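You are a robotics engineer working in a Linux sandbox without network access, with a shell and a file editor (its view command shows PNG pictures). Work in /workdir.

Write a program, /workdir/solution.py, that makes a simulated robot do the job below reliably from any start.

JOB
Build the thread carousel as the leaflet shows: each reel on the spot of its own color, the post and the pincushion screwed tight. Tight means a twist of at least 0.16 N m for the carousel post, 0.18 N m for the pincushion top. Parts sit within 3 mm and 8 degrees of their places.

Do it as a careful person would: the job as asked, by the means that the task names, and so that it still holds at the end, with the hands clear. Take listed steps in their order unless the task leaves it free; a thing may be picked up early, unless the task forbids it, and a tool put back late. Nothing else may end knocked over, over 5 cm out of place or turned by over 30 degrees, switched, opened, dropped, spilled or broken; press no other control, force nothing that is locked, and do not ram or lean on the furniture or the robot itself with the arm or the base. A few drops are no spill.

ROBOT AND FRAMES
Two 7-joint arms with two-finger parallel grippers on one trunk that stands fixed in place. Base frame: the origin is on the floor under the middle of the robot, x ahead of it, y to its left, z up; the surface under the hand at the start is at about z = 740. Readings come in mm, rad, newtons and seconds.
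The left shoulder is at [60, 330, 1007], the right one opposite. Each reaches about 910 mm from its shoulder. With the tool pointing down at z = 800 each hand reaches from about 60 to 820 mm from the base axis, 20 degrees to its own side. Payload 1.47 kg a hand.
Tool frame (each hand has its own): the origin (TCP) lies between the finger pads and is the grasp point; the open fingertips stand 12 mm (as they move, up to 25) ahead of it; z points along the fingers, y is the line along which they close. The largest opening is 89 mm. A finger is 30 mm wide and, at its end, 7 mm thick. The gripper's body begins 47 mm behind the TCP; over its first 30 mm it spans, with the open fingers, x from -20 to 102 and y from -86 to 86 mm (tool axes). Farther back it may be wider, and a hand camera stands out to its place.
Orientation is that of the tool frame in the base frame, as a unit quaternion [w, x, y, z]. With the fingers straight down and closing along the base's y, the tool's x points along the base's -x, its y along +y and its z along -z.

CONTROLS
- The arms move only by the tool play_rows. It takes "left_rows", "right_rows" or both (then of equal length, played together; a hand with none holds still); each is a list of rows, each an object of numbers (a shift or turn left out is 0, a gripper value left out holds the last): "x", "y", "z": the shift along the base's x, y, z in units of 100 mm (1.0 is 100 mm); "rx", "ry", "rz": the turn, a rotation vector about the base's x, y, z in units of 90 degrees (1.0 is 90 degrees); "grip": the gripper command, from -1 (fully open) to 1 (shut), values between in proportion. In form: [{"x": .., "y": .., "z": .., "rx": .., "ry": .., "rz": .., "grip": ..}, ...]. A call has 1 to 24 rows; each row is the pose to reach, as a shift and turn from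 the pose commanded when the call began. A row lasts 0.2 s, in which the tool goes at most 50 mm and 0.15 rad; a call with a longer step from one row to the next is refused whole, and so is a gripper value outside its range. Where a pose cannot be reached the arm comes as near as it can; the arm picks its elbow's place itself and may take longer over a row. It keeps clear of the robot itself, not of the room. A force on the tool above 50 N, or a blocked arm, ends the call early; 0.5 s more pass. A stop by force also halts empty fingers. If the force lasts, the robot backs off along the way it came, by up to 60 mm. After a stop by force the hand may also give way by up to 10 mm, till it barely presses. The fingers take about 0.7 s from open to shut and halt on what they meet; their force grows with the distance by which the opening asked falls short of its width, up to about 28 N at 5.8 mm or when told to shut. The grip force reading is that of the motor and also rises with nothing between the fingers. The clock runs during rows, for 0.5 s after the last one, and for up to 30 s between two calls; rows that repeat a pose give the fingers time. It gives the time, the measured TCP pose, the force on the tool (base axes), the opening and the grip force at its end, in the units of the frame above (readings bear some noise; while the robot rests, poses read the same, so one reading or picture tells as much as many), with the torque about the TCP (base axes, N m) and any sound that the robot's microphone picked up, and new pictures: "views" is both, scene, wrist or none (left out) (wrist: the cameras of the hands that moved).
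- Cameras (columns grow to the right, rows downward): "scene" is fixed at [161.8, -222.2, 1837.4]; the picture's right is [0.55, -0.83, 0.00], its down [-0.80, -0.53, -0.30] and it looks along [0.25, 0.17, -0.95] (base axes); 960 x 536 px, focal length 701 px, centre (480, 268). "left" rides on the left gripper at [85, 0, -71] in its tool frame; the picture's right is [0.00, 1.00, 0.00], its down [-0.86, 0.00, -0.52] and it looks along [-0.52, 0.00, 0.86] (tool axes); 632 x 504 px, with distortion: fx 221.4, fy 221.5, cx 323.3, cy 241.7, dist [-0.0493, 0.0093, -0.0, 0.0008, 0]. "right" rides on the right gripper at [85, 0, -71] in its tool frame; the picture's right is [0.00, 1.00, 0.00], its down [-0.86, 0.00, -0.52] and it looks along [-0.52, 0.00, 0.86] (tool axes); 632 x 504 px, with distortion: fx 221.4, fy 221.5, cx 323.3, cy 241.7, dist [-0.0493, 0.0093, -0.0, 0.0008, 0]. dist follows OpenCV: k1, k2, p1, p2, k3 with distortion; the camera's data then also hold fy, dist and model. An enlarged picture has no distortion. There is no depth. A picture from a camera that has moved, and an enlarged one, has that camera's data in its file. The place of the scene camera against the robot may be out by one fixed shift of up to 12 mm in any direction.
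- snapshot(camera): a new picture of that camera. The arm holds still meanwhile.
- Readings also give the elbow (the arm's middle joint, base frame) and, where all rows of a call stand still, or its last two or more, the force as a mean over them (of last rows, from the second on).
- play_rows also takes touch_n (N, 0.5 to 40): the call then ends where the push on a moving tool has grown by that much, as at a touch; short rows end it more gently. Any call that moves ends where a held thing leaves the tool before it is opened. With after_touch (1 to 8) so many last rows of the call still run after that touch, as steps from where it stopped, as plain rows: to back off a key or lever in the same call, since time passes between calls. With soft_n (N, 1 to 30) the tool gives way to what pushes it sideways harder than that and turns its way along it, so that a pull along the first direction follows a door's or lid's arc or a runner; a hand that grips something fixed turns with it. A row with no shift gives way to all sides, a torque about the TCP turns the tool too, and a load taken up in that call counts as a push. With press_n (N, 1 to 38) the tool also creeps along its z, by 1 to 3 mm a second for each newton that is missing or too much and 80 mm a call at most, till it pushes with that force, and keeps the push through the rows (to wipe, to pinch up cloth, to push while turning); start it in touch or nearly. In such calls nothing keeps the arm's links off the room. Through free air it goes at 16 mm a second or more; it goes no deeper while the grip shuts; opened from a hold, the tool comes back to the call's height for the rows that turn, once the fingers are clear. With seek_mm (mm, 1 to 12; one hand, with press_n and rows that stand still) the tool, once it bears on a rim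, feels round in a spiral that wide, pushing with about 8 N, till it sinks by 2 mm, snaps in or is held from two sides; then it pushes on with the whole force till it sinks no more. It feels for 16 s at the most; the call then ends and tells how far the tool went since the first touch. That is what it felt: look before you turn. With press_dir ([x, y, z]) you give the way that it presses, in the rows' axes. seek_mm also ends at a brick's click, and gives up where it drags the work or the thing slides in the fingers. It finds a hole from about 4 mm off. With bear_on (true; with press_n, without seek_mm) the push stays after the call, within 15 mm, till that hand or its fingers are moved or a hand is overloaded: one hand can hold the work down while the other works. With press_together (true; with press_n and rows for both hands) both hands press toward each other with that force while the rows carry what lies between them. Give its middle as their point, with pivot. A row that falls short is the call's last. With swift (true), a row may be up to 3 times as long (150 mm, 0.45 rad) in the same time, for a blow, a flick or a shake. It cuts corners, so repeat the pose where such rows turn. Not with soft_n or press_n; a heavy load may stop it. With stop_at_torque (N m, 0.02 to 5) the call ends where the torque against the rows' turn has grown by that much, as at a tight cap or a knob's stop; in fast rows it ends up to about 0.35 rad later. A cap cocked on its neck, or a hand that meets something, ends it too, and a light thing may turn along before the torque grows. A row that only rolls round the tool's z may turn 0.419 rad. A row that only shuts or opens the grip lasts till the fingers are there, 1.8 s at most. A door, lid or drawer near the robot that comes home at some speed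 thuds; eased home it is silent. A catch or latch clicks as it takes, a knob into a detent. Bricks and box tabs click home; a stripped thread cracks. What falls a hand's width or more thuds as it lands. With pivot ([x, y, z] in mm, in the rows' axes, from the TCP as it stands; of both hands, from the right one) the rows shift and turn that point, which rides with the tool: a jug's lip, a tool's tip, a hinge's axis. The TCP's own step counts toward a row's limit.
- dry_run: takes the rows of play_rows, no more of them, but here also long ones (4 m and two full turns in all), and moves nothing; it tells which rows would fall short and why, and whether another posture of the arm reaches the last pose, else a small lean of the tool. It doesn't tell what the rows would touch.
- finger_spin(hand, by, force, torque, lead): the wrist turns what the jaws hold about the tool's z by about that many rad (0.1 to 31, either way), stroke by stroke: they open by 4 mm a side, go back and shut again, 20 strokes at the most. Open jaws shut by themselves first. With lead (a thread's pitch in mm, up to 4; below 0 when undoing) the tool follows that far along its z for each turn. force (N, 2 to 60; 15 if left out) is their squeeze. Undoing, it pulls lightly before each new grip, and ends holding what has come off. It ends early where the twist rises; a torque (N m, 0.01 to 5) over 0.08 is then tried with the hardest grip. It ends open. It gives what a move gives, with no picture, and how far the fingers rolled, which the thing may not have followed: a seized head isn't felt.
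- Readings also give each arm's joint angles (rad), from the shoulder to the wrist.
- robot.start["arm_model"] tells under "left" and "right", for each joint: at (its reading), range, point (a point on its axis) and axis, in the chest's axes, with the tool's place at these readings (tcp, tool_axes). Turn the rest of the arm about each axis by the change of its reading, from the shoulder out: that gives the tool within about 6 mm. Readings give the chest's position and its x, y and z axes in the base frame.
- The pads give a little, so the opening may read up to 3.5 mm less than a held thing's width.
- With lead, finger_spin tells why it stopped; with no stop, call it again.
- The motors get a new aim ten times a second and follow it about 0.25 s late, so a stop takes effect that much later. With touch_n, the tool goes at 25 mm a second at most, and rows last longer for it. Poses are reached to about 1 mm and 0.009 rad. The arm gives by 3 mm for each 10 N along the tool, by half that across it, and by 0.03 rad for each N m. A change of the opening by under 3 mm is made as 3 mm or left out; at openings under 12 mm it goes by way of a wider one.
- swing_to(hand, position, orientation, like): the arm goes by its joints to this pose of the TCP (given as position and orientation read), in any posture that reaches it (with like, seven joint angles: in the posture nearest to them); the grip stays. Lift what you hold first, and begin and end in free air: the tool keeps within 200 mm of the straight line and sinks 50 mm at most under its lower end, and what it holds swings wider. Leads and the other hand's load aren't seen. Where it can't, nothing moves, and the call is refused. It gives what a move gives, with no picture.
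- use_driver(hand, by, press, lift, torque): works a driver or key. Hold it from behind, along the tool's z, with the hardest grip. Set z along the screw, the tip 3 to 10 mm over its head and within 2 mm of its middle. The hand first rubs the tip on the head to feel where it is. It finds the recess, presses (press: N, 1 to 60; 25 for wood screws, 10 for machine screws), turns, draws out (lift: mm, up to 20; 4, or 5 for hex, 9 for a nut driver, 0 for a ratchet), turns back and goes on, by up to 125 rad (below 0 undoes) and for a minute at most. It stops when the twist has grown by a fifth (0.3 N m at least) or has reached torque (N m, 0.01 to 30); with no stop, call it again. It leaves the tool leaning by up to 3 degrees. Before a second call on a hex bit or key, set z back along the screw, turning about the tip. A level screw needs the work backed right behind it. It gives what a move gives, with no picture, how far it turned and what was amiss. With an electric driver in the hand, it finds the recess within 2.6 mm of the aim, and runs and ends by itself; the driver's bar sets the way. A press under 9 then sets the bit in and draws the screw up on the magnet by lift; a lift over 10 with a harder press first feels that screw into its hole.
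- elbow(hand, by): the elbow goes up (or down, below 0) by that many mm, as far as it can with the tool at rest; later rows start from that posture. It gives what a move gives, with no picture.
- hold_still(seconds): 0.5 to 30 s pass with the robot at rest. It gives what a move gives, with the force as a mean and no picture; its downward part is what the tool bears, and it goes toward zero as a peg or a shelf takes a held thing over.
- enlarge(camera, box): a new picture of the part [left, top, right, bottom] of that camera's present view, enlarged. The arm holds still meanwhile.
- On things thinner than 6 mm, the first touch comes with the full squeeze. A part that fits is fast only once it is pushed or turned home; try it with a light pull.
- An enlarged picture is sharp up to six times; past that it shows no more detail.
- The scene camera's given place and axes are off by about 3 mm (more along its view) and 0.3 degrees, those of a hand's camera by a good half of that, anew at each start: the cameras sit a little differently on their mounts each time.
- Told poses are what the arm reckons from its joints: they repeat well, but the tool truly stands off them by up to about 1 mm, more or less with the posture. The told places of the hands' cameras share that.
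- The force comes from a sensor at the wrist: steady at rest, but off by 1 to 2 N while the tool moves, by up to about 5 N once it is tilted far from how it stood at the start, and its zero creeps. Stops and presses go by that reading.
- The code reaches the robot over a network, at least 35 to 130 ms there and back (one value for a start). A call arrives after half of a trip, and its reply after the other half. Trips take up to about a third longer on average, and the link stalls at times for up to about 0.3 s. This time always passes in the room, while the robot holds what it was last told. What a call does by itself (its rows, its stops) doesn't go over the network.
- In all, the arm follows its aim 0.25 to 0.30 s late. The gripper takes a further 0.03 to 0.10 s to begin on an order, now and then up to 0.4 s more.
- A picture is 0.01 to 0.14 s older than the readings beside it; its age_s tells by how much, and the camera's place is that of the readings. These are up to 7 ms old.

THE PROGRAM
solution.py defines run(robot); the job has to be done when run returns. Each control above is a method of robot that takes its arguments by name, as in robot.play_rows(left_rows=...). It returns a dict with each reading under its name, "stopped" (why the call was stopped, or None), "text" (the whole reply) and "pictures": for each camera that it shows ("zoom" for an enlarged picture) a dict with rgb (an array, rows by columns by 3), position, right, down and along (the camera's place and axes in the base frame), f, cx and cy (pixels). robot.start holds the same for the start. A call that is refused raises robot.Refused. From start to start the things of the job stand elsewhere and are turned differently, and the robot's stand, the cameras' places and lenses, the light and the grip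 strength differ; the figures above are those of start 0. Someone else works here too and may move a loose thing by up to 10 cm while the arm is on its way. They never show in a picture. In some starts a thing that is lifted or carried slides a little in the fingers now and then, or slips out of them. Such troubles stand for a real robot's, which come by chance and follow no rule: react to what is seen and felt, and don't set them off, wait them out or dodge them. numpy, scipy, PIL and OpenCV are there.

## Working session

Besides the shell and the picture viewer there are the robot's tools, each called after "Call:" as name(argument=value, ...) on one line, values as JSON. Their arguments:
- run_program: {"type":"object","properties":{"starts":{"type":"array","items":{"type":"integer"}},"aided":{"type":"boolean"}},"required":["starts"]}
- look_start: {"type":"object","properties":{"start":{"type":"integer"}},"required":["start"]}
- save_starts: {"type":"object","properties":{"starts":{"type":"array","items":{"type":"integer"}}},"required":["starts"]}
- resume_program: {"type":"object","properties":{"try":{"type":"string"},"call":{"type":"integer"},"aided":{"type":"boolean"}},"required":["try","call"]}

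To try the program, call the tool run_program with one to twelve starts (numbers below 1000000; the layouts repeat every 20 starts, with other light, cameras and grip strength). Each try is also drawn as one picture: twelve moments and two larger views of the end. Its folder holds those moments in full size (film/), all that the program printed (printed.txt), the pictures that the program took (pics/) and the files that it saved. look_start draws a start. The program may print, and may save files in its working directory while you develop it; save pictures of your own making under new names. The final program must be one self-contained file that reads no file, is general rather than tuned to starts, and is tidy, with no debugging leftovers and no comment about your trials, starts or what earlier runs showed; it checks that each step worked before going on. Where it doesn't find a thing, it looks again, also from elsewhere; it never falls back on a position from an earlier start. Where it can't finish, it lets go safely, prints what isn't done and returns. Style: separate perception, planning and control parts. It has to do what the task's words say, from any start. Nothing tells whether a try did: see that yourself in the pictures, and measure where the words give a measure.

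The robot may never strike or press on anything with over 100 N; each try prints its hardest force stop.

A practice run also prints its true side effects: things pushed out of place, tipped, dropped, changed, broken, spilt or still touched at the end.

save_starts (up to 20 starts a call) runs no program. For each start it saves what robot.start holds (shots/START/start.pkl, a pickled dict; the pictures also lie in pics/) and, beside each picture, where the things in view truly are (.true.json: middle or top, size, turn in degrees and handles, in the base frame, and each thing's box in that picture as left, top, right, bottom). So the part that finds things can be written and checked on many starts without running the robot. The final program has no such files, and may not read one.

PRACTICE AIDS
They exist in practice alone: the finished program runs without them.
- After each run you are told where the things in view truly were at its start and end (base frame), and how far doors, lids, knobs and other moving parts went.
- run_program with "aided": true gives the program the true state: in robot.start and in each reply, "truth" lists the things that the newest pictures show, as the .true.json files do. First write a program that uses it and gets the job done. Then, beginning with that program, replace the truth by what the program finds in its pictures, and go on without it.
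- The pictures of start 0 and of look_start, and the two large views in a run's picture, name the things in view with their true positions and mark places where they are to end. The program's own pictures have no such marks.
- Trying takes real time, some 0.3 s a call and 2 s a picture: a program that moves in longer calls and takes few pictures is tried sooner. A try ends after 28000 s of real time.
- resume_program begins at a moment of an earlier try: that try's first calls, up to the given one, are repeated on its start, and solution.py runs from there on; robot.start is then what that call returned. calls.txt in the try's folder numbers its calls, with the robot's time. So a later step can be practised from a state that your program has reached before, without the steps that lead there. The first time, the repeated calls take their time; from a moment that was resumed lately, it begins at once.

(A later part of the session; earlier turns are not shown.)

```bash
cd /workdir && cat src/30_vision* src/40_finding*
```

```text
# =============================================================================
# Perception: pictures, and the fitting of known shapes to them
# =============================================================================

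# Colours relative to the table's: (red less green, green less blue, each over the sum of the three;
# their spreads; least and greatest brightness).
MATERIALS = {
    "table": (0.0, 0.0, 0.015, 0.015, 0.65, 1.5),
    "wood": (0.15, 0.04, 0.035, 0.025, 0.3, 0.8),
    "cherry": (0.16, 0.06, 0.04, 0.025, 0.25, 0.8),
    "beech": (0.06, 0.09, 0.02, 0.025, 0.6, 1.3),
    "brass": (0.02, 0.06, 0.018, 0.022, 0.45, 1.1),
    "steel": (0.0, -0.005, 0.03, 0.03, 0.15, 1.5),
    "black": (0.0, -0.01, 0.025, 0.025, 0.0, 0.42),
    "white": (-0.007, -0.012, 0.015, 0.015, 1.05, 3.0),
    "ribbon": (0.11, -0.04, 0.035, 0.025, 0.4, 0.9),
    "bore": (0.05, 0.05, 0.3, 0.3, 0.0, 0.6),
    "teal": (-0.13, -0.01, 0.04, 0.03, 0.25, 0.75),
    "blue": (-0.05, -0.15, 0.03, 0.04, 0.25, 0.8),
    "purple": (0.07, -0.14, 0.03, 0.04, 0.25, 0.75),
    "pink": (0.14, -0.05, 0.035, 0.025, 0.5, 1.2),
    "red": (0.29, 0.01, 0.06, 0.025, 0.22, 0.7),
    "orange": (0.20, 0.11, 0.04, 0.03, 0.35, 0.9),
    "yellow": (0.07, 0.21, 0.025, 0.05, 0.35, 1.0),
    "green": (-0.10, 0.11, 0.035, 0.035, 0.2, 0.7),
}


def colour_features(colours):
    total = colours.sum(-1)
    return ((colours[..., 0] - colours[..., 1]) / (total + 0.05),
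            (colours[..., 1] - colours[..., 2]) / (total + 0.05), total / 3)


def colour_misfit(features, material):
    """Squared distance, in spreads, of colours from a material."""
    if material == "thread":
        return np.min([colour_misfit(features, colour) for colour in COLOURS], axis=0)
    redness, yellowness, brightness = features
    red, yellow, red_spread, yellow_spread, least, greatest = MATERIALS[material]
    beyond = np.maximum(np.maximum(least - brightness, brightness - greatest), 0)
    return ((redness - red) / red_spread) ** 2 + ((yellowness - yellow) / yellow_spread) ** 2 + (beyond / 0.08) ** 2


def sample(image, pixels):
    """Bilinear samples of an image at an array of (column, row) pairs."""
    grid = np.atleast_2d(pixels).astype(np.float32)
    grid = grid[None] if grid.ndim == 2 else grid
    found = cv2.remap(image, grid[..., 0], grid[..., 1], cv2.INTER_LINEAR, borderMode=cv2.BORDER_REPLICATE)
    return found.reshape(pixels.shape[:-1] + image.shape[2:])


class Camera:
    """What has been learnt of a hand's camera: how it truly sits, and how it renders the table's colour."""

    def __init__(self):
        self.correction = np.eye(4)
        self.table_colour = np.full(3, 150.0)


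class View:
    """An enlarged picture from a hand's camera, which is free of distortion."""

    def __init__(self, picture, camera, tool, gap):
        self.camera, self.tool, self.gap = camera, tool, gap
        self.told = camera_pose(picture)
        self.rgb = np.asarray(picture["rgb"], np.uint8)
        self.focal = picture["f"]
        self.centre = np.array([picture["cx"], picture["cy"]]) - 0.5
        self.aspect, self._directions = np.ones(2), {}

    @property
    def pose(self):
        return self.told @ self.camera.correction

    @property
    def eye(self):
        return self.pose[:3, 3]

    @cached_property
    def image(self):
        """The colours relative to the table's, freed of broad light and shade."""
        image = cv2.GaussianBlur(self.rgb.astype(np.float32), (0, 0), 1.0) / self.camera.table_colour.astype(np.float32)
        features = colour_features(image[4::8, 4::8])
        bare = (colour_misfit(features, "table") < 4).astype(np.float32)
        spread = 40 * self.focal / (self.eye[2] - TABLE_LEVEL) / 8
        light, share = (cv2.GaussianBlur(layer, (0, 0), spread, borderType=cv2.BORDER_CONSTANT)
                        for layer in (bare * features[2], bare))
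        return image / cv2.resize((light + 0.03) / (share + 0.03), image.shape[1::-1])[..., None]

    def project(self, points):
        local = transform(inverse(self.pose), points)
        return local[..., :2] / np.maximum(local[..., 2:], 1e-3) * self.focal * self.aspect + self.centre

    def squeezed(self, factor):
        """The same view, for fitting a part that the fingers have squeezed to that share of its width."""
        view = copy(self)
        view.aspect = np.array([factor, 1.0])
        return view

    def rays(self, pixels):
        flat = (pixels - self.centre) / self.focal
        return unit(np.column_stack([flat, np.ones(len(flat))])) @ self.pose[:3, :3].T

    def scale(self, point):
        """Pixels to the mm at a point."""
        return self.focal / max(transform(inverse(self.pose), point)[2], 1.0)

    def frames(self, points):
        pixels = self.project(points)
        return ((pixels > 4) & (pixels < np.array(self.rgb.shape[1::-1]) - 5)).all(-1)

    def shows(self, points, others=()):
        """Which of the points lie in the picture, hidden neither by the hand nor by the other things."""
        into = inverse(self.tool)
        boxes = hand_boxes(self.gap, camera=False)
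        boxes[:, 0, ::2] -= 1
        boxes[:, 1, ::2] += 1
        shown = self.frames(points) & ~boxes_hide(transform(into, points), transform(into, self.eye), boxes)
        for other in others:
            shown &= ~other.hides(points, self.eye)
        return shown

    def edge_directions(self, blur):
        """For each pixel the doubled angle of its gradient, as a vector whose length is 1 on a clear edge."""
        blur = 2 ** (round(2 * math.log2(max(blur, 1.0))) / 2)
        if blur not in self._directions:
            soft = cv2.GaussianBlur(np.log(self.image + 0.2), (0, 0), blur)
            down, across = np.gradient(soft, axis=(0, 1))
            xx, yy, xy = (across * across).sum(2), (down * down).sum(2), (across * down).sum(2)
            self._directions[blur] = np.dstack([xx - yy, 2 * xy]) / (xx + yy + (0.05 / blur) ** 2)[..., None]
        return self._directions[blur]

    def nearest_edges(self, pixels, normals, reach):
        """How far along each normal the likeliest edge lies, in pixels, and its contrast."""
        steps = np.arange(-reach - 1, reach + 1.01, 0.5)
        colours = sample(self.image, pixels[:, None] + steps[:, None] * normals[:, None])
        slope = np.linalg.norm(colours[:, 2:] - colours[:, :-2], axis=2)
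        before, here, after = slope[:, :-2], slope[:, 1:-1], slope[:, 2:]
        merit = np.where((here > before) & (here >= after), here * np.exp(-0.5 * (steps[2:-2] / (0.6 * reach)) ** 2), 0)
        best = np.arange(len(pixels)), merit.argmax(1)
        bend = np.minimum(before[best] - 2 * here[best] + after[best], -1e-9)
        offsets = steps[2:-2][best[1]] + np.clip(0.25 * (before[best] - after[best]) / bend, -0.25, 0.25)
        return offsets, np.where(merit[best] > 0, here[best] / (colours[:, 2:-2][best].mean(1) + 0.2), 0)


def camera_pose(picture):
    return make_pose(picture["position"], nearest_rotation(np.transpose([picture[axis] for axis in ("right", "down", "along")])))


def outline(view, kind, pose, others, spacing):
    """The points of a part's edges that a view shows, with their pixels and their normals in the picture."""
    eye = transform(inverse(pose), view.eye)
    pieces = [piece for solid in kind.solids for piece in solid.edges(eye, spacing)]
    points, tangents = (np.vstack(column) for column in zip(*pieces))
    shown = ~kind.hides(points, eye)
    points, tangents = transform(pose, points[shown]), tangents[shown] @ pose[:3, :3].T
    shown = view.shows(points, others)
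    points, tangents = points[shown], tangents[shown]
    pixels = view.project(points)
    along = unit(view.project(points + 0.01 * tangents) - pixels)
    return points, pixels, along[:, ::-1] * [1, -1]


def skin(view, kind, pose, others=()):
    """The points of a part's surface that a view shows, with their materials and their areas in the picture."""
    eye = transform(inverse(pose), view.eye)
    facing = (kind.skin_normals * unit(eye - kind.skin_points)).sum(1)
    points = transform(pose, kind.skin_points)
    shown = (facing > 0.15) & ~kind.hides(kind.skin_points, eye) & view.shows(points, others)
    return points[shown], kind.skin_materials[shown], (facing * kind.skin_areas)[shown]


def colour_match(view, points, materials, areas):
    """The share of a surface that has its proper colours. The points may come for several poses at once."""
    if not len(materials):
        return np.zeros(points.shape[:-2])
    colours = sample(view.image, view.project(points))
    match = np.zeros(points.shape[:-1])
    for material in set(materials):
        chosen = materials == material
        match[..., chosen] = 1 / (1 + (colour_misfit(colour_features(colours[..., chosen, :]), material) / 4) ** 2)
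    return match @ areas / areas.sum()


def search(view, kind, poses, shifts, step, others=()):
    """The pose and shift, of those given, at which edges and colours agree best; and how well they do."""
    best, best_merit = poses[0], -math.inf
    for pose in poses:
        points, _, normals = outline(view, kind, pose, others, max(kind.size / 9, 2 * step))
        if len(points) < 12:
            continue
        field_ = view.edge_directions(0.6 * step * view.scale(transform(pose, kind.middle)))
        doubled = np.column_stack([normals[:, 0] ** 2 - normals[:, 1] ** 2, 2 * normals[:, 0] * normals[:, 1]])
        merits = (sample(field_, view.project(points + shifts[:, None])) * doubled).sum(2).mean(1)
        leaders = np.argsort(-merits)[:40]
        points, materials, areas = skin(view, kind, pose, others)
        merits = merits[leaders] + 0.5 * colour_match(view, points + shifts[leaders, None], materials, areas)
        if merits.max() > best_merit:
            best, best_merit = shifted(pose, shifts[leaders[merits.argmax()]]), merits.max()
    return best, best_merit


def grid(reach, step, first=X, second=Y):
    ticks = np.arange(-round(reach / step), round(reach / step) + 1) * step
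    return (ticks[:, None, None] * first + ticks[:, None] * second).reshape(-1, 3)


@dataclass
class Fit:
    """A part's pose as fitted to a view; the shares of its edges and of its colours that were found."""
    pose: np.ndarray
    edges: float = 0.0
    colours: float = 0.0

    @property
    def quality(self):
        return self.edges * math.sqrt(self.colours)


def refine(view, kind, pose, spreads, slack, others=(), axes=np.eye(3)):
    """Moves a pose, which may be off by `slack`, onto the edges in a view.

    `spreads` tell how far it may shift along the given axes and turn about them.
    """
    scale = view.scale(transform(pose, kind.middle))
    spacing = max(kind.size / 22, 4 / scale)
    stiffness, moved = np.diag(1 / np.square(spreads)), np.zeros(6)
    for reach in np.geomspace(max(slack * scale, 3.0), 2.5, 5):
        points, pixels, normals = outline(view, kind, pose, others, spacing)
        if len(points) < 12:
            return Fit(pose)
        offsets, contrast = view.nearest_edges(pixels, normals, reach)
        middle = transform(pose, kind.middle)
        pulls = np.column_stack([((view.project(points + 0.01 * axis) - pixels) * normals).sum(1) * 100
                                 for axis in axes.T])
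        jacobian = np.hstack([pulls, np.cross((points - middle) @ axes, pulls)])
        trust, change = 0.3 * np.clip(contrast / 0.08 - 0.15, 0, 1), np.zeros(6)
        for _ in range(6):
            weights = trust / (1 + ((offsets - jacobian @ change) / (0.35 * reach)) ** 2) ** 2
            change = np.linalg.solve(jacobian.T @ (jacobian * weights[:, None]) + stiffness,
                                     jacobian.T @ (weights * offsets) - stiffness @ moved)
        moved += change
        pose = shifted(turned(pose, axes @ change[3:], middle), axes @ change[:3])
    _, pixels, normals = outline(view, kind, pose, others, spacing)
    if len(pixels) < 12:
        return Fit(pose)
    tolerance = max(0.9, 0.25 * scale)
    offsets, contrast = view.nearest_edges(pixels, normals, 3 * tolerance)
    found = (np.abs(offsets) < tolerance) * np.clip(contrast / 0.03 - 0.5, 0, 1)
    return Fit(pose, found.mean(), float(colour_match(view, *skin(view, kind, pose, others))))




# =============================================================================
# Perception: finding the leaflet and the parts
# =============================================================================

CELL = 15.0
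TABLE_CELLS = np.array([(x, y, 0) for x in np.arange(165, 850, CELL) for y in np.arange(-720, 721, CELL)])
GOOD_FIT, CLEAR_FIT, SURE_FIT = 0.35, 0.46, 0.6
FLOORS = (0.0, BASE_TOP, BASE_TOP + REEL.height, BASE_TOP + POST_SHOULDER + TIER_TOP)
PROPPED = [angle * DEG for angle in (30, 45, 60)]


def table_colour(views, level):
    cells = TABLE_CELLS[(np.abs(TABLE_CELLS[:, :2] - (430, 0)) < (180, 620)).all(1)] + level * Z
    return np.median(np.vstack([sample(view.rgb, view.project(cells))[view.frames(cells)] for view in views]), axis=0)


def triangulate(first, second):
    """The places of the features that two views share."""
    (keys, looks), (other_keys, other_looks) = (
        cv2.SIFT_create(1500).detectAndCompute(cv2.cvtColor(view.rgb, cv2.COLOR_RGB2GRAY), None) for view in (first, second))
    if min(len(keys), len(other_keys)) < 10:
        return np.zeros((0, 3))
    matches = [best for best, next_best in cv2.BFMatcher().knnMatch(looks, other_looks, k=2)
               if best.distance < 0.8 * next_best.distance]
    rays = first.rays(np.reshape([keys[match.queryIdx].pt for match in matches], (-1, 2)))
    other_rays = second.rays(np.reshape([other_keys[match.trainIdx].pt for match in matches], (-1, 2)))
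    normals, baseline = np.cross(rays, other_rays), second.eye - first.eye
    depths = (np.cross(baseline, other_rays) * normals).sum(1) / ((normals ** 2).sum(1) + 1e-12)
    return (first.eye + depths[:, None] * rays)[(np.abs(unit(normals) @ baseline) < 2) & (depths > 80) & (depths < 700)]


class Leaflet:
    """The leaflet on its stand: a leaning sheet whose x axis runs along its foot and whose y axis runs up it."""

    WIDTH, HEIGHT, BLANK_BORDER = 425.0, 320.0, 15.0

    def __init__(self, points, level):
        centre = points.mean(0)
        normal = np.linalg.svd(points - centre, full_matrices=False)[2][2]
        normal *= np.sign(normal[2])
        across = unit(np.cross(Z, normal))
        up = np.cross(normal, across)
        along = np.sort((points[points[:, 2] > np.percentile(points[:, 2], 30)] - centre) @ across)
        first = np.argmax(np.searchsorted(along, along + self.WIDTH) - np.arange(len(along)))
        left, right = np.percentile(along[first:np.searchsorted(along, along[first] + self.WIDTH)], (1, 99))
        seen = (right - left) / 2 + self.BLANK_BORDER
        half = max(seen, self.WIDTH - seen)
        foot = centre + across * (left + right) / 2 + up * (level - centre[2]) / up[2]
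        self.pose = make_pose(foot, np.column_stack([across, up, normal]))
        self.box = np.array([[(-seen, 0, -6), (seen, self.HEIGHT, -2)]])
        sheet = np.meshgrid(np.linspace(-half, half, 48), np.linspace(0, self.HEIGHT, 40), [0.0])
        self.points = transform(self.pose, np.stack(sheet, -1).reshape(-1, 3))

    @classmethod
    def find(cls, views, level):
        """The leaflet as the largest leaning plane of printed features, or None."""
        pairs = [pair for pair in combinations(views, 2)
                 if 30 < np.linalg.norm(pair[0].eye - pair[1].eye) < 130 and pair[0].camera is pair[1].camera]
        points = np.vstack([triangulate(*pair) for pair in pairs] + [np.zeros((0, 3))])
        points = points[(points[:, 2] > level + 8) & (points[:, 2] < level + cls.HEIGHT)]
        best = points[:0]
        for trio in np.random.default_rng(0).choice(points, (400, 3)) if len(points) else ():
            normal = unit(np.cross(trio[1] - trio[0], trio[2] - trio[0]))
            near = points[np.abs((points - trio[0]) @ normal) < 7]
            if 0.25 < abs(normal[2]) < 0.75 and len(near) > len(best):
                best = near
        return cls(best, level) if len(best) >= 25 else None

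    def hull(self):
        return self.points

    def covers(self, points):
        """Which of the points lie behind the sheet."""
        local = transform(inverse(self.pose), points)
        return (np.abs(local[..., 0]) < self.box[0, 1, 0]) & (local[..., 2] < 0)

    def hides(self, points, eye):
        into = inverse(self.pose)
        return boxes_hide(transform(into, points), transform(into, eye), self.box)


def likely_places(view, mark, level, others, count):
    """The places on the table above which a view shows the clearest patches of a mark."""
    materials, radius, height = mark
    coarse = TABLE_CELLS[view.frames(TABLE_CELLS + (level + height) * Z)]
    if not len(coarse):
        return []
    step = radius / 3
    ticks = [np.arange(low - CELL, high + CELL, step) for low, high in zip(coarse.min(0)[:2], coarse.max(0)[:2])]
    cells = np.stack(np.meshgrid(*ticks, [level + height], indexing="ij"), -1)[:, :, 0]
    features = colour_features(sample(view.image, view.project(cells)))
    misfit = np.min([colour_misfit(features, material) for material in materials], axis=0)
    likeness = 1 / (1 + (misfit / 4) ** 2)
    if materials != ("bore",):
        likeness *= view.frames(cells)
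    response = cv2.GaussianBlur(likeness, (0, 0), 1.5) - cv2.GaussianBlur(likeness, (0, 0), 4.0)
    peaks = (response == cv2.dilate(response, np.ones((5, 5)))) & (response > 0.1)
    patches = cells[peaks][np.argsort(-response[peaks])]
    free = view.shows(patches, others)
    for other in others:
        free &= ~other.covers(patches)
    return list(patches[free][:count] - height * Z)


def bare_around(view, thing, level, others):
    """The share of the ring around a thing in which a view shows the bare table."""
    ring = [thing.middle * [1, 1, 0] + level * Z + (thing.kind.size + 8) * heading(angle)
            for angle in np.arange(0, math.tau, 0.15)]
    ring = np.array(ring)[view.shows(np.array(ring), others + [thing])]
    if not len(ring):
        return 0.0
    return (colour_misfit(colour_features(sample(view.image, view.project(ring))), "table") < 9).mean()


def fit_resting(view, kind, place, others, tip=0.0):
    """The best fit of a part that rests near a place: upright, tipped over, or propped up on something."""
    step, reach = max(1.0, kind.size / 25), 0.15 * kind.height + 10 if tip else 0.2 * kind.radius + 8
    if tip:
        sway = 0.01 if tip in kind.rests else 0.1
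        yaws, spreads = np.arange(0, math.tau, 2.5 * step / kind.size), (6, 6, 1.5, sway, sway, 0.2)
    else:
        yaws = np.arange(0, math.tau / kind.repeats, 1.5 * step / kind.size) if kind.repeats else [0.0]
        spreads = (6, 6, 1.5, 0.003, 0.003, 0.1)
    pose, _ = search(view, kind, [kind.resting(place, tip, yaw) for yaw in yaws], grid(reach, step), step, others)
    return refine(view, kind, pose, spreads, 2 * step, others)


@dataclass
class Find:
    """A part as it was made out in one view, and how well."""
    thing: Thing
    quality: float
    eye: np.ndarray

    def bears_out(self, other):
        """Whether this is the same part, seen from another place."""
        return (np.linalg.norm(self.eye - other.eye) > 30 and np.linalg.norm(self.thing.middle - other.thing.middle) < 10
                and abs(self.thing.pose[:3, 2] @ other.thing.pose[:3, 2]) > 0.9)


def find_parts(views, kind, count, level, others, tips):
    """What the views show of so many parts of a kind, tipped by one of these angles. The others are what is already known."""
    finds = []
    for view in views if tips else ():
        sure = [find.thing for find in finds if find.quality > SURE_FIT]
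        for place in sum((likely_places(view, mark, level, others + sure, count + 1) for mark in kind.marks), []):
            for tip in tips:
                fit = fit_resting(view, kind, place, others, tip)
                thing = Thing(kind, fit.pose)
                in_view, bare = view.shows(thing.hull(), others).mean(), bare_around(view, thing, level, others)
                likelihood = 1.0 if tip == kind.rests[0] else 0.82
                finds.append(Find(thing, fit.quality * math.sqrt(in_view) * min(bare / 0.6, 1) * likelihood, view.eye))
    return [find for find in finds if find.quality > GOOD_FIT]


def find_strays(views, kind, base, others, floors, tips):
    """The poses in which two views show a part on the carousel or beside it, the clearest first."""
    known, options = [other for other in others if other.kind not in (BASE, TIER)], []
    for view, floor, mark in product(views, floors, kind.marks):
        sure = [Thing(kind, pose) for quality, pose in options if quality > SURE_FIT]
        for place, tip in product(likely_places(view, mark, base.pose[2, 3] + floor, known + sure, 4), tips):
            distance = flat_distance(place, base.middle) - BASE.radius
            if distance < 0 if floor else -10 < distance < 2 * kind.size:
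                fit = fit_resting(view, kind, place, others, tip)
                if fit.quality > GOOD_FIT:
                    checks = [refine(other, kind, fit.pose, (1, 1, 1, 0.03, 0.03, 0.03), 2, others).quality
                              * math.sqrt(other.shows(transform(fit.pose, kind.hull), others).mean()) for other in views]
                    options.append((np.sort(checks)[-2:].mean(), fit.pose))
    log("  strays", kind.name, [(round(float(q), 2), transform(p, kind.middle).round().tolist(), round(lean(p) / DEG)) for q, p in sorted(options, key=lambda o: -o[0])[:6]])
    return best_first(option for option in options if option[0] > GOOD_FIT)


def median_colour(samples):
    return colour_features(np.median(np.vstack(samples), axis=0))


def name_colours(colours, names):
    """Gives each of the colours a name of its own."""
    misfits = np.array([[colour_misfit(colour, name) for name in names] for colour in colours])
    return [names[column] for column in linear_sum_assignment(np.sqrt(misfits))[1]]


def thread_colour(views, reel, others):
    """The colour of a reel's thread, or None if the views show too little of it."""
    samples = []
    for view in views:
        points, materials, areas = skin(view, REEL, reel.pose, others)
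        if areas[materials == "thread"].sum() > 120:
            samples.append(sample(view.image, view.project(points[materials == "thread"])))
    return median_colour(samples) if samples else None


def spot_colours(views, base):
    colours = []
    for spot in SPOTS:
        ring = transform(base.pose, [spot + 13 * heading(angle) for angle in np.arange(0, math.tau, 0.3)])
        colours.append(median_colour([sample(view.image, view.project(ring))[view.shows(ring)] for view in views]))
    return name_colours(colours, COLOURS)
```

```bash
cd /workdir && cat src/45_bench* src/50_stance*
```

```text
# =============================================================================
# Perception: what is known of the table and of everything on it
# =============================================================================

def calibrate(views, base_pose, level):
    """How a camera truly sits, from its views of the base: (correction, base pose, rms misfit in mm)."""
    landmarks = np.array(SPOTS + [spot + (BASE_PEG_TOP - BASE_TOP) * Z for spot in SPOTS])
    sightings = []
    for view in views:
        pose, _ = search(view, BASE, [base_pose], grid(10, 2), 2)
        fit = refine(view, BASE, pose, (8, 8, 8, 0.02, 0.02, 0.05), 4)
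        fit = refine(view, BASE, fit.pose, (8, 8, 8, 0.02, 0.02, 0.05), 1)
        sightings.append(transform(inverse(view.pose) @ fit.pose, landmarks))

    def unpack(values):
        return (make_pose(values[:3], rotation(values[3:6])),
                make_pose([*(base_pose[:2, 3] + values[6:8]), level + values[8]], rotation(values[9:]) @ base_pose[:3, :3]))

    def misfits(values):
        correction, pose = unpack(values)
        expected = [transform(inverse(view.told @ correction) @ pose, landmarks) for view in views]
        return np.ravel([(unit(a) - unit(b)) * np.linalg.norm(a, axis=1)[:, None] for a, b in zip(expected, sightings)])

    spreads = np.array([3, 3, 3, 0.006, 0.006, 0.006, 50, 50, 0.4, 0.002, 0.002, 0.2])
    values = least_squares(lambda values: np.concatenate([misfits(values) / 0.6, values / spreads]), np.zeros(12),
                           x_scale=spreads).x
    return *unpack(values), math.sqrt(3 * np.mean(misfits(values) ** 2))


class Bench:
    """The table, the leaflet and the parts. The base is laid out on the table's middle line."""

    def __init__(self):
        self.level, self.middle_line = TABLE_LEVEL, 0.0
        self.leaflet, self.things, self.spot_colours = None, [], None
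        self.touched = np.zeros((0, 3))

    def first(self, kind):
        return next((thing for thing in self.things if thing.kind is kind), None)

    def others(self, *excepted):
        """The leaflet and all parts but the given ones."""
        return [other for other in [self.leaflet] + self.things if other and other not in excepted]

    def obstacles(self, *excepted):
        """Points all over the known things, and those where something unseen was touched."""
        return np.vstack([other.hull() for other in self.others(*excepted)] + [self.touched])

    def lack(self, kind):
        return KIT[kind] - sum(thing.kind is kind for thing in self.things)

    def missing(self):
        return [kind for kind in KIT if self.lack(kind)]

    @property
    def complete(self):
        return not self.missing() and all(thing.colour for thing in self.things if thing.kind is REEL)

    def forget_loose_parts(self):
        self.things = [thing for thing in self.things if thing.carrier or thing.kind is BASE]
        self.touched = self.touched[:0]

    def riders(self, carrier):
        return [thing for thing in self.things if thing.rests_on(carrier)]

    def assembly(self, carrier):
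        """A part together with all that is mounted on it, as one kind that looks different from every side."""
        kind, into = carrier.kind, inverse(carrier.pose)
        solids = [solid.placed(into @ thing.pose, thing.colour) for thing in self.riders(carrier) for solid in thing.kind.solids]
        if kind is BASE:
            solids += [Lathe([(SPOT_RADIUS, BASE_TOP, colour), (0, BASE_TOP)], at=spot)
                       for spot, colour in zip(SPOTS, self.spot_colours)]
        return Kind(kind.name, kind.solids + solids, kind.marks, repeats=1)

    def take_stock(self, views):
        """Adds the parts that the views show and that are not known yet.

        Parts that rest in their usual way and are clearly seen come first. Less clear ones have to be seen twice.
        """
        self.leaflet = Leaflet.find(views, self.level) or self.leaflet
        self.track_base(views)
        finds = {kind: [] for kind in KIT}
        for usual in (True, False):
            for kind in self.missing():
                tips = kind.rests[:1] if usual else kind.rests[1:]
                finds[kind] += find_parts(views, kind, self.lack(kind), self.level, self.others(), tips)
                for find in best_first((find.quality, find) for find in finds[kind]):
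                    find.thing.quality = find.quality
                    trusted = find.quality > CLEAR_FIT or not usual and any(other.bears_out(find) for other in finds[kind])
                    if trusted and self.lack(kind) and not any(other.covers(find.thing.middle) for other in self.others()):
                        self.things.append(find.thing)
        base = self.first(BASE)
        if base and not self.spot_colours:
            self.spot_colours, self.middle_line = spot_colours(views, base), base.middle[1]
        self.name_reels(views)

    def add_strays(self, views):
        """Adds the missing parts that have fallen on the carousel or lean against it."""
        base = self.first(BASE)
        for propped in (False, True):
            for kind in self.missing():
                near = [thing for thing in self.things if flat_distance(thing.middle, base.middle) < 2 * BASE.radius]
                floors, tips = (FLOORS[:2], PROPPED) if propped else (FLOORS, kind.rests)
                for pose in find_strays(views, kind, base, near, floors, tips):
                    stray = Thing(kind, pose)
                    if self.lack(kind) and not any(thing.covers(stray.middle) for thing in self.things
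                                                   if thing.kind not in (BASE, TIER)):
                        self.things.append(stray)
        self.name_reels(views)

    def track_base(self, views):
        """Finds the base anew, with what is on it. It is taken to have stayed unless it fits clearly better elsewhere."""
        base = self.first(BASE)
        if not base:
            return
        kind, others, fits = self.assembly(base), self.others(base, *self.riders(base)), []
        for view in sorted(views, key=lambda view: -view.shows(base.hull()).mean())[:3]:
            fits.append((0.08, view, refine(view, kind, base.pose, (6, 6, 0.3, 0.003, 0.003, 0.1), 5, others)))
            fits += [(0.0, view, fit_resting(view, kind, place, others))
                     for place in likely_places(view, kind.marks[0], self.level, others, 2)]
        log("  base", [(b, round(float(f.quality), 2), difference(base.pose, f.pose)[0][:2].round(1).tolist(), round(float(difference(base.pose, f.pose)[1][2]) / DEG, 1)) for b, _, f in fits])
        poses = best_first((fit.quality * math.sqrt(view.shows(transform(fit.pose, kind.hull)).mean()) + bonus, fit.pose)
                           for bonus, view, fit in fits if fit.quality > GOOD_FIT)
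        base.pose = next(iter(poses), base.pose)

    def name_reels(self, views):
        reels = [thing for thing in self.things if thing.kind is REEL]
        free = [colour for colour in COLOURS if all(reel.colour != colour for reel in reels)]
        seen = {reel: thread_colour(views, reel, self.others(reel)) for reel in reels if not reel.colour}
        seen = {reel: colour for reel, colour in seen.items() if colour}
        for reel, name in zip(seen, name_colours(seen.values(), free) if seen else ()):
            reel.colour = name

    def refit(self, view, thing, spreads, reach, turns=((0, 0, 0),), plane=(X, Y), axes=np.eye(3)):
        """Fits a known thing to a view anew, from up to `reach` off its pose. The tier is fitted with what is on it."""
        kind, step = thing.kind, max(0.5, reach / 8)
        riders = self.riders(thing) if kind is TIER else []
        kind, others = self.assembly(thing) if riders else kind, self.others(thing, *riders)
        poses = [turned(thing.pose, np.array(vector, float), thing.middle) for vector in turns]
        pose, _ = search(view, kind, poses, grid(reach, step, *plane), step, others)
        return refine(view, kind, pose, spreads, 1.5 * step, others, axes)

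    def lay(self, thing):
        """Lets a loose thing come to rest on the table or on the level of the carousel that is under it."""
        tip = thing.kind.nearest_rest(lean(thing.pose))
        floor = self.level + max(floor for floor in FLOORS if floor <= max(thing.floor - self.level + 8, 0))
        thing.pose = thing.kind.resting(thing.middle * [1, 1, 0] + floor * Z, tip, azimuth(thing.pose[:3, 2 if tip else 0]))

    def settle(self, view, thing, reach, swing=0.0):
        """Fits a thing that rests on the table or on its carrier anew. False if it isn't there."""
        before = thing.local
        if not thing.carrier:
            self.lay(thing)
        turn = 0.35 * reach / thing.kind.size
        count = max(2, round(swing / turn)) if thing.kind.repeats or not thing.standing else 0
        fit = self.refit(view, thing, (3, 3, 0.05 if thing.carrier else 0.3, 0.001, 0.001, 0.1), reach,
                         np.outer(np.arange(-count, count + 1) * turn, Z))
        log("  settle", thing, view.name, fit.pose[:3, 3], difference(thing.pose, fit.pose)[0], round(difference(thing.pose, fit.pose)[1][2] / DEG, 1), f"{fit.edges:.2f} {fit.colours:.2f}")
        if fit.quality < GOOD_FIT:
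            thing.local = before
            return False
        thing.pose = fit.pose
        if thing.carrier:
            yaw = azimuth(thing.local[:3, 0] if thing.kind.repeats else before[:3, 0])
            thing.local = upright([*thing.local[:2, 3], before[2, 3]], yaw)
        return True

    def fit_gripped(self, view, load):
        """Fits a part in the fingers that is about as high and as tilted as it is thought to be."""
        turns = np.outer(np.arange(-16, 17, 2) * DEG if load.kind.repeats else [0], load.pose[:3, 2])
        return self.refit(view, load, (2, 2, 0.3, 0.002, 0.002, 0.05), 3, turns)

    def fit_slid(self, view, load):
        """Fits a part that may have slid along the pads and turned about the line between them."""
        axes = view.tool[:3, :3]
        plane = (unit(np.cross(axes[:, 1], load.middle - view.eye)), axes[:, 1])
        fits = [self.refit(view, load, (3, 1, 3, 0.02, 0.15, 0.05), 7, [tilt * axes[:, 1]], plane, axes)
                for tilt in np.arange(-4, 5) * 4 * DEG]
        return max(fits, key=lambda fit: fit.edges - 0.25 * np.linalg.norm(difference(load.pose, fit.pose)[1]))

    def free_places(self, thing, near, side):
        """Places on one side of the table with room for a thing, the nearest first."""
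        points = self.obstacles(thing)[::3]
        points = points[points[:, 2] < self.level + 150, :2]
        cells = TABLE_CELLS[(np.abs(TABLE_CELLS[:, :2] - (450, side * 260)) < (155, 250)).all(1)
                            & (np.abs(TABLE_CELLS[:, 1] - self.middle_line) < 450)]
        room = cKDTree(points).query(cells[:, :2])[0]
        merit = np.minimum(room - thing.kind.radius, 45) - 0.08 * np.linalg.norm(cells[:, :2] - near[:2], axis=1)
        places = []
        for cell in best_first(zip(np.where(room > thing.kind.radius + 15, merit, -math.inf), cells)):
            if all(flat_distance(cell, place) > 55 for place in places):
                places.append(cell + self.level * Z)
        return places


# =============================================================================
# Planning: how the hand is held, and the ways between two poses
# =============================================================================

ROW_SHIFT, ROW_TURN, FAST_ROLL = 45.0, 0.135, 0.39
LEAST_RADIUS = 250.0


def tool_pose(position, yaw, tilt=(0, 0, 0)):
    """The fingers point down and the camera looks toward the yaw; then the hand is tilted by a rotation vector."""
    return make_pose(position, rotation(tilt) @ rotation(yaw * Z) @ TOOL_DOWN)


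def yaw_and_tilt(tool):
    tilt = turn_between(-Z, tool[:3, 2])
    return azimuth(rotation(-tilt) @ tool[:3, :3] @ -X), tilt


class Joints:
    """An arm's seven joints. They follow the tool with the least motion that they can, so the elbow drifts."""

    def __init__(self, model, chest):
        self.points, self.axes = transform(chest, model["point"]), unit(np.array(model["axis"])) @ chest[:3, :3].T
        self.tool = chest @ make_pose(model["tcp"], nearest_rotation(np.transpose(model["tool_axes"])))
        self.angles, (self.low, self.high) = np.array(model["at"]), np.transpose(model["range"])

    def posed(self, angles):
        """A point on each joint's axis, the axes, and the tool's pose at these angles."""
        motion, points, axes = np.eye(4), [], []
        for point, axis, turn in zip(self.points, self.axes, angles - self.angles):
            points.append(transform(motion, point))
            axes.append(motion[:3, :3] @ axis)
            motion = motion @ turned(np.eye(4), turn * axis, point)
        return np.array(points), np.array(axes), motion @ self.tool

    def elbows(self, angles, poses):
        """Yields where the elbow will be as the tool goes through the poses."""
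        for pose in poses:
            for share in (0.5, 1.0, 1.0):
                points, axes, tool = self.posed(angles)
                shift, vector = difference(tool, pose)
                jacobian = np.vstack([np.cross(axes, tool[:3, 3] - points).T / 1000, axes.T])
                change = jacobian.T @ np.linalg.solve(jacobian @ jacobian.T + 1e-4 * np.eye(6), [*shift / 1000, *vector])
                angles = np.clip(angles + share * change, self.low, self.high)
            yield self.posed(angles)[0][3]


class Linkage:
    """A model of an arm with its elbow up: enough to keep its hand within reach and its wrist within range."""

    UPPER_ARM, FOREARM, FOREARM_SKEW, WRIST_OFFSET, HAND = 297.7, 351.2, 0.2225, 76.0, 246.8

    def __init__(self, shoulder):
        self.shoulder, self.sign = shoulder, math.copysign(1, shoulder[1])

    def bearing(self, point):
        return azimuth(point - self.shoulder)

    def flange(self, tool):
        return transform(tool, -self.HAND * Z)

    def sway(self, tool, elbow):
        """How far the elbow stands beside the upright plane through the shoulder and the flange."""
        return abs((elbow - self.shoulder) @ heading(self.bearing(self.flange(tool)) + math.pi / 2))

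    def stance(self, tool):
        """The span from shoulder to wrist, the forearm's twist, the wrist's bend and its roll at a tool pose."""
        along, flange = tool[:3, 2], self.flange(tool)
        hinge = heading(self.bearing(flange) + math.pi / 2)
        for _ in range(4):
            reach = flange - self.WRIST_OFFSET * unit(np.cross(along, hinge)) - self.shoulder
            span = np.linalg.norm(reach)
            cosine = (span ** 2 + self.FOREARM ** 2 - self.UPPER_ARM ** 2) / (2 * span * self.FOREARM)
            pitch = math.asin(reach[2] / span) - math.acos(min(cosine, 1.0)) - self.FOREARM_SKEW
            forearm = math.cos(pitch) * heading(azimuth(reach)) + math.sin(pitch) * Z
            hinge = unit(np.cross(forearm, along))
        twist = math.acos(np.clip(hinge @ heading(azimuth(reach) + math.pi / 2), -1, 1))
        roll = wrap(self.sign * math.atan2(tool[:3, 0] @ hinge, tool[:3, 0] @ np.cross(along, hinge)))
        return span, twist, math.acos(np.clip(forearm @ along, -1, 1)), roll

    def roll(self, tool):
        return self.stance(tool)[3]

    def strain(self, tool):
        """A cost for poses near the ends of the arm's ranges; infinite beyond them."""
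        span, twist, bend, roll = self.stance(tool)
        if not (130 < span < 635 and twist < 1.4 and 0.12 < bend < 2.6 and abs(roll) < 2.75):
            return math.inf
        return 0.15 * max(160 - span, span - 580, 0) + 12 * max(abs(roll) - 2.1, twist - 0.9, 0.3 - bend, 0)

    def posture(self, tool):
        """Joint angles like those of the usual posture at a pose with the fingers down."""
        return [-self.sign * self.bearing(tool[:3, 3]), 0.0, 0.0, 2.0, 0.0, 1.2, self.roll(tool)]

    def way(self, start, goal, step=ROW_SHIFT, turn=ROW_TURN):
        """Poses in short steps from start to goal. They skirt the shoulder, and the wrist never rolls past its stop."""
        (first_yaw, first_tilt), (last_yaw, last_tilt) = yaw_and_tilt(start), yaw_and_tilt(goal)
        swing = self.sign * (self.roll(goal) - self.roll(start)) + self.bearing(goal[:3, 3]) - self.bearing(start[:3, 3])
        swing += wrap(last_yaw - first_yaw - swing)
        least = min(LEAST_RADIUS, *(flat_distance(pose[:3, 3], self.shoulder) for pose in (start, goal)))

        def between(share):
            position = start[:3, 3] + share * (goal[:3, 3] - start[:3, 3])
            outward = (position - self.shoulder) * [1, 1, 0]
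            position = position + unit(outward) * max(least - np.linalg.norm(outward), 0)
            return tool_pose(position, first_yaw + share * swing, first_tilt + share * (last_tilt - first_tilt))

        count = 1
        while True:
            poses = [between(share) for share in np.linspace(0, 1, count + 1)]
            excess = max(max(np.linalg.norm(shift) / step, np.linalg.norm(vector) / turn)
                         for shift, vector in map(difference, poses, poses[1:]))
            if excess <= 1:
                return poses[1:]
            count = max(count + 1, int(count * excess))
```

```bash
cd /workdir && cat src/55_plan* src/60_arm*
```

```text
# =============================================================================
# Planning: grasps, and poses that keep the hand clear of the things around it
# =============================================================================

HOVER, RELEASE_PLAY, TRAVEL_MARGIN, ABOVE_LOOSE_PARTS = 22.0, 8.0, 16.0, 58.0
HALF_SPAN = 600.0
YAWS = np.arange(0, math.tau, 12 * DEG)
CORNERS = np.array([(x, y, z) for x in (0, 1) for y in (0, 1) for z in (0, 1)])


def clearance(points, tool, boxes):
    """The least distance between points of the room and boxes that ride with the tool, up to 50 mm."""
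    local = transform(inverse(tool), points)
    near = local[((local > boxes[:, 0].min(0) - 50) & (local < boxes[:, 1].max(0) + 50)).all(1)]
    return box_distances(near, boxes).min(initial=50.0)


def lowest(tool, boxes):
    """The height of the lowest corner of boxes that ride with the tool."""
    return transform(tool, boxes[:, :1] + CORNERS * (boxes[:, 1:] - boxes[:, :1]))[..., 2].min()


def sunk(tool, gap, floor):
    """How far the hand has to rise from a pose to keep its fingertips off a floor."""
    return max(floor + 2 - lowest(tool, hand_boxes(gap)[:2]), 0)


def load_box(load):
    """The box, in the tool frame, that holds a thing in the hand."""
    points = transform(load.local, load.kind.hull)
    return np.array([[points.min(0), points.max(0)]])


def top_grasp(thing, yaw, tilt=0.0):
    """The tool pose that takes a standing part from above, the hand tilted about its closing line."""
    width, height = thing.kind.grip
    axes = rotation(yaw * Z) @ rotation(tilt * Y) @ TOOL_DOWN
    tips = transform(thing.pose, height * Z) + 15 * abs(math.sin(tilt)) * Z
    return make_pose(tips - fingertip(width) * axes[:, 2], axes)


@dataclass
class Stance:
    """A way to take a lying part: the hand turned from its axis and tilted about the closing line, in degrees, and set aside."""
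    turn: float
    tilt: float
    aside: float = 0.0

    def hold(self, kind):
        """The width between the pads and the height on the part at which they close: on its ends, or on its waist."""
        return (kind.height, kind.height / 2) if self.turn % 180 else kind.waist

    def grasp(self, thing):
        """The tool pose, drawn back as far as the fingertips need to stay off what the part lies on."""
        width, height = self.hold(thing.kind)
        axes = rotation((azimuth(thing.pose[:3, 2]) + self.turn * DEG) * Z) @ rotation(self.tilt * DEG * Y) @ TOOL_DOWN
        tool = make_pose(transform(thing.pose, height * Z) + axes @ (self.aside, 0, 12 - fingertip(width)), axes)
        return shifted(tool, -axes[:, 2] * sunk(tool, width, thing.floor) / math.cos(self.tilt * DEG))

    def suits(self, thing):
        """Whether the pads get a fair hold on the part."""
        width, height = self.hold(thing.kind)
        held = transform(inverse(self.grasp(thing)) @ thing.pose, height * Z)
        return abs(held[0]) < 0.6 * thing.kind.size and held[2] < fingertip(width) + 1.5


RAISING_STANCES = [Stance(0, 45), Stance(0, 52), Stance(180, -30), Stance(180, -22)]
CARRYING_STANCES = [Stance(turn, tilt, aside) for aside in (0, 7, -7, 14, -14) for tilt in (0, 15, -15, 30, -30, 45, -45)
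                    for turn in (0, 180, 90, 270)]


@dataclass
class Hold:
    """A place at which the mounted post can be gripped, the hand leaning so that the rod passes the palm."""
    width: float
    height: float
    overlap: float
    tilt: float

    @property
    def gap(self):
        return self.width + 16

    def grasp(self, post, yaw):
        axes = rotation(yaw * Z) @ rotation(-self.tilt * Y) @ TOOL_DOWN
        return make_pose(transform(post.pose, self.height * Z) - (fingertip(self.width) - self.overlap) * axes[:, 2], axes)


FOOT, COLLAR = Hold(37.8, 23.8, 13.0, 45 * DEG), Hold(30.0, POST_SHOULDER - 4, 10.0, 38 * DEG)
TIGHTENING = (0.5, 0.1, 0.1, 0.1)


class Planner:
    """Chooses among poses for one arm."""

    def __init__(self, bench, linkage):
        self.bench, self.linkage = bench, linkage

    def lift(self, tool, gap, top):
        """How far the hand has to rise from a pose to be clear of something that high, and of any loose part."""
        return max(top + HOVER, self.bench.level + ABOVE_LOOSE_PARTS) - lowest(tool, hand_boxes(gap))

    def merit(self, tool, gap, points, top, now, plenty=10.0):
        """How good a pose is to come down to, with the given opening, from above a height."""
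        boxes = hand_boxes(gap)
        strain = max(self.linkage.strain(shifted(tool, rise * Z)) for rise in (0, self.lift(tool, gap, top)))
        aside = abs(self.linkage.flange(tool)[1] - self.bench.middle_line)
        if strain == math.inf or aside > HALF_SPAN or lowest(tool, boxes[2:]) < self.bench.level + 5:
            return -math.inf
        room = min(clearance(points, shifted(tool, rise * Z), boxes) for rise in (0, 30))
        if room < 1.5:
            return -math.inf
        return min(room, plenty) - strain - 0.4 * abs(self.linkage.roll(tool) - self.linkage.roll(now))

    def near(self, place, *excepted):
        points = self.bench.obstacles(*excepted)
        return points[np.linalg.norm(points[:, :2] - place[:2], axis=1) < 300]

    def grasps(self, thing, now):
        """Ways to take a standing part, the best first, as (yaw, tilt, opening)."""
        points, options = self.near(thing.middle, thing), []
        for tilt in np.array([0, 14, -14, 26, -26]) * DEG:
            for play in (22, 12):
                gap = max(thing.kind.grip[0] + play, 36 if thing.kind is POST else 0)
                for yaw in YAWS:
                    merit = self.merit(top_grasp(thing, yaw, tilt), gap, points, thing.top, now)
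                    options.append((merit + 0.3 * play - 14 * abs(tilt), (yaw, tilt, gap)))
                if max(merit for merit, _ in options) > 14:
                    return best_first(options)
        return best_first(options)

    def side_grasps(self, thing, now, stances):
        """Ways to take a lying part, the best first, as (stance, opening)."""
        points, options = self.near(thing.middle, thing), []
        for stance, handicap in zip(stances, np.linspace(0, min(0.7 * len(stances), 6), len(stances))):
            for play in (24, 12):
                gap = stance.hold(thing.kind)[0] + play
                if gap < FULL_GAP and stance.suits(thing):
                    options.append((self.merit(stance.grasp(thing), gap, points, thing.top, now) + 0.3 * play - handicap,
                                    (stance, gap)))
        return best_first(options)

    def easy_to_raise(self, kind, pose, now):
        """Whether a part that lay in this pose would point away from the arm and leave it several ways to stand it up."""
        return (abs(wrap(azimuth(pose[:3, 2]) - self.linkage.bearing(pose[:3, 3]))) < 60 * DEG
                and len(self.side_grasps(Thing(kind, pose), now, RAISING_STANCES)) > 2)

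    def post_yaws(self, post, hold, now):
        """Yaws from which the mounted post can be taken by a hold and turned home, the best first."""
        points = self.near(post.middle, post)
        points = points[np.linalg.norm(points[:, :2] - post.middle[:2], axis=1) > 45]
        turns = np.linspace(0, sum(TIGHTENING), 4)
        return best_first((min(self.merit(hold.grasp(post, yaw - turn), hold.gap, points, post.top, now) for turn in turns), yaw)
                          for yaw in YAWS)

    def placings(self, thing, held, poses, gap, now):
        """The poses for a part that lies in the hand as `held`, those first that leave the hand most room."""
        points, top = self.near(poses[0][:3, 3], thing), Thing(thing.kind, poses[0]).top
        return best_first((self.merit(shifted(pose @ inverse(held), 2 * Z), gap + RELEASE_PLAY, points, top, now, 14), pose)
                          for pose in poses)

    def sighting(self, tool, load, mount, target):
        """The pose beside a tool pose from which the camera sees a point past the part in the hand."""
        for back in np.arange(0, 100, 10):
            pose = shifted(tool, back * heading(yaw_and_tilt(tool)[0]))
            eye, beyond = (pose @ mount)[:3, 3], target + 6 * heading(yaw_and_tilt(tool)[0])
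            if not Thing(load.kind, pose @ load.local).hides(beyond[None], eye)[0]:
                break
        return pose

    def viewpoint(self, point, distance, roll, mount, tilt=(0, 0, 0)):
        """A free pose in which the camera looks at a point from a distance, the wrist's roll as near as can be to that given."""
        points, options = self.bench.obstacles(), []
        for other in np.arange(-2.6, 2.61, 0.2):
            yaw = self.linkage.bearing(point) + self.linkage.sign * (other + math.pi)
            camera = tool_pose(point, yaw, tilt) @ mount
            tool = tool_pose(2 * point - camera[:3, 3] - distance * camera[:3, 2], yaw, tilt)
            if clearance(points, tool, hand_boxes(FULL_GAP)) > TRAVEL_MARGIN:
                options.append((-abs(other - roll) - 0.15 * self.linkage.strain(tool), tool))
        return next(iter(best_first(options)), None)

    def route(self, start, goal, gap, load):
        """The corners of a low, clear way from start to goal: up, straight on and down, or an arch where reach is short."""
        points, boxes = self.bench.obstacles(load), hand_boxes(gap)
        if load:
            boxes = np.vstack([boxes, load_box(load)])

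        def least_rise(pose):
            rise = max(self.bench.level + ABOVE_LOOSE_PARTS - lowest(pose, boxes), 0)
            while clearance(points, shifted(pose, rise * Z), boxes) < TRAVEL_MARGIN:
                rise += 6
            return rise

        way = [start] + self.linkage.way(start, goal, 20, 0.2)
        needs, shares = np.array([least_rise(pose) for pose in way]), np.linspace(0, 1, len(way))
        firsts = np.linspace(needs[0], needs[0] + 2 * (needs.max() - needs[0]), 17)
        lasts = [max(((needs[1:] - first * (1 - shares[1:])) / shares[1:]).max(), 0) for first in firsts]
        for first, last in sorted(zip(firsts, lasts), key=sum):
            if all(self.linkage.strain(shifted(pose, rise * Z)) < math.inf
                   for pose, rise in zip(way, np.linspace(first, last, len(way)))):
                return [shifted(start, first * Z), shifted(goal, last * Z), goal]
        return [shifted(way[corner], needs[corner] * Z) for corner in arch_over(needs)] + [goal]


def arch_over(heights):
    """The indices of the corners of the lowest arch that spans a row of heights."""
    corners = [0]
    while corners[-1] < len(heights) - 1:
        ahead = np.arange(len(heights) - 1, corners[-1], -1)
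        corners.append(ahead[np.argmax((heights[ahead] - heights[corners[-1]]) / (ahead - corners[-1]))])
    return corners


def best_first(options):
    return [option for merit, option in sorted(options, key=lambda entry: -entry[0]) if merit > -math.inf]


# =============================================================================
# Control: one arm with its gripper and its camera
# =============================================================================

class Trouble(Exception):
    """A step has not worked out."""


class OutOfReach(Trouble):
    """A hand can't get to where it is needed."""


class Refusal(Trouble):
    """The robot has not taken an order."""


class Arm:
    ROWS_A_CALL, SLIGHT_SWAY, MOST_SWAY = 24, 70.0, 110.0

    def __init__(self, robot, side):
        self.robot, self.side, self.reading = robot, side, dict(robot.start)
        chest = make_pose(robot.start["chest position"], np.transpose(robot.start["chest axes"]))
        self.joints = Joints(robot.start["arm_model"][side], chest)
        self.linkage = Linkage(self.joints.points[0])
        self.camera, self.lens = Camera(), robot.start["pictures"][side]
        self.mount = inverse(self.pose) @ camera_pose(self.lens)
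        self.aim, self.stopped, self.tied = self.pose, None, False

    def read(self, name):
        return self.reading[f"{self.side}_{name}"]

    @property
    def pose(self):
        w, x, y, z = self.read("orientation")
        return make_pose(self.read("position"), Rotation.from_quat([x, y, z, w]).as_matrix())

    @property
    def gap(self):
        return self.read("finger_gap")

    def call(self, control, **arguments):
        try:
            reply = getattr(self.robot, control)(**arguments)
        except self.robot.Refused as refusal:
            raise Refusal(f"the {self.side} arm refused: {refusal}") from refusal
        self.reading.update(reply)
        self.stopped = reply["stopped"]
        return reply

    def rows(self, poses):
        steps = (difference(self.aim, pose) for pose in poses)
        return [dict(zip(("x", "y", "z", "rx", "ry", "rz"), [*map(float, shift / 100), *map(float, vector / (90 * DEG))]))
                for shift, vector in steps]

    def reaches(self, *goals):
        """Whether the arm can go through these poses in turn."""
        poses = []
        for start, goal in zip((self.aim, *goals), goals):
            poses += self.linkage.way(start, goal, 200, 1.2)
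        return "fall short" not in self.robot.dry_run(**{f"{self.side}_rows": self.rows(poses[:24])})["text"]

    def play(self, poses, **options):
        """Plays poses as rows, and keeps track of the pose that the arm aims at. False if the rows were stopped.

        A free hand learns from where it ends up. One that is tied to something fixed doesn't, or it would strain at it.
        """
        self.call("play_rows", **{f"{self.side}_rows": self.rows(poses)}, **options)
        shift, vector = difference(poses[-1], self.pose)
        if self.tied and not self.stopped:
            self.aim = poses[-1]
        elif self.stopped or np.linalg.norm(shift) > 1.5 or np.linalg.norm(vector) > 0.015:
            self.aim = self.pose
        else:
            self.aim = shifted(turned(poses[-1], 0.25 * vector, poses[-1][:3, 3]), 0.25 * shift)
        return not self.stopped

    def advance(self, goal, step=ROW_SHIFT, turn=ROW_TURN, **options):
        """Moves toward a pose. False if something stopped the hand."""
        poses = self.linkage.way(self.aim, goal, step, turn) + [goal]
        calls = np.array_split(poses, math.ceil(len(poses) / self.ROWS_A_CALL))
        return all(self.play(part, **options) for part in calls)

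    def move(self, goal, **options):
        """Moves to a pose and checks that the hand has got there."""
        for _ in range(2):
            if not self.advance(goal, **options):
                raise Trouble(f"the {self.side} hand was stopped: {self.stopped}")
            shift, vector = difference(goal, self.pose)
            if np.linalg.norm(shift) < 3 and np.linalg.norm(vector) < 0.05:
                return
        raise OutOfReach(f"the {self.side} hand fell short by {np.linalg.norm(shift):.0f} mm")

    def turn(self, angle, centre, step, **options):
        """Turns the hand clockwise about the upright through a point, in one go."""
        angles = np.linspace(0, angle, math.ceil(angle / step) + 1)[1:]
        return self.play([turned(self.aim, -part * Z, centre) for part in angles], **options)

    def roll(self, goal):
        """Moves to a pose that differs mainly by a roll of the wrist; briskly if the robot takes it for a pure one."""
        try:
            self.move(goal, turn=FAST_ROLL)
        except Refusal:
            self.move(goal)

    def swing(self, goal):
        """Goes to a pose by the joints, into the usual posture."""
        x, y, z, w = map(float, Rotation.from_matrix(goal[:3, :3]).as_quat())
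        self.call("swing_to", hand=self.side, position=goal[:3, 3].tolist(), orientation=[w, x, y, z],
                  like=self.linkage.posture(goal))
        self.aim = self.pose

    def raise_elbow(self):
        """Brings the elbow back up if it has wandered off to one side."""
        if self.linkage.sway(self.pose, np.array(self.read("elbow"))) > self.SLIGHT_SWAY:
            log("  elbow", self.side, self.linkage.sway(self.pose, np.array(self.read("elbow"))).round(), self.read("joint angles"), self.read("position"))
            self.call("elbow", hand=self.side, by=200)
            log("     ->", self.linkage.sway(self.pose, np.array(self.read("elbow"))).round(), self.read("joint angles"), self.read("position"))

    def fly(self, goal):
        """Moves to a pose through free air, halting to raise the elbow before that can swing out into the room."""
        way = self.linkage.way(self.aim, goal)
        self.raise_elbow()
        while way:
            elbows = self.joints.elbows(np.array(self.read("joint angles")), way)
            count = next((max(row, 2) for row, elbow in enumerate(elbows) if self.linkage.sway(way[row], elbow) > self.MOST_SWAY),
                         len(way))
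            self.move(way[:count][-1])
            self.raise_elbow()
            way = way[count:]

    def open(self, gap):
        self.call("play_rows", **{f"{self.side}_rows": [{"grip": 1 - 2 * min(gap / FULL_GAP, 1.0)}]})
        self.tied = False

    def shut(self, tied):
        """Shuts the fingers, on a loose thing or on one that ties the hand to its place."""
        self.open(0)
        self.tied = tied

    def enlarge(self, box):
        picture = self.call("enlarge", camera=self.side, box=[float(edge) for edge in box])["pictures"]["zoom"]
        return View(picture, self.camera, self.pose, self.gap)

    def look(self, points, margin=15.0):
        """A view that frames the points with a margin, as far as the camera sees them."""
        local = transform(inverse(self.pose @ self.mount), points)
        local[:, 2] = np.maximum(local[:, 2], 0.45 * np.linalg.norm(local, axis=1))
        lens, size = self.lens, np.array(self.lens["rgb"].shape[1::-1])
        matrix = np.array([[lens["f"], 0, lens["cx"]], [0, lens["f"], lens["cy"]], [0, 0, 1]])
        pixels = cv2.projectPoints(local, np.zeros(3), np.zeros(3), matrix, np.array(lens["dist"], float))[0][:, 0]
        border = margin * lens["f"] / np.median(local[:, 2])
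        low, high = np.clip(pixels.min(0) - border, 0, size), np.clip(pixels.max(0) + border, 0, size)
        half = size / 2 * np.clip(((high - low) / size).max(), 1 / 6, 0.99)
        centre = np.clip((low + high) / 2, half + 1, size - half - 1)
        return self.enlarge([*(centre - half), *(centre + half)])
```

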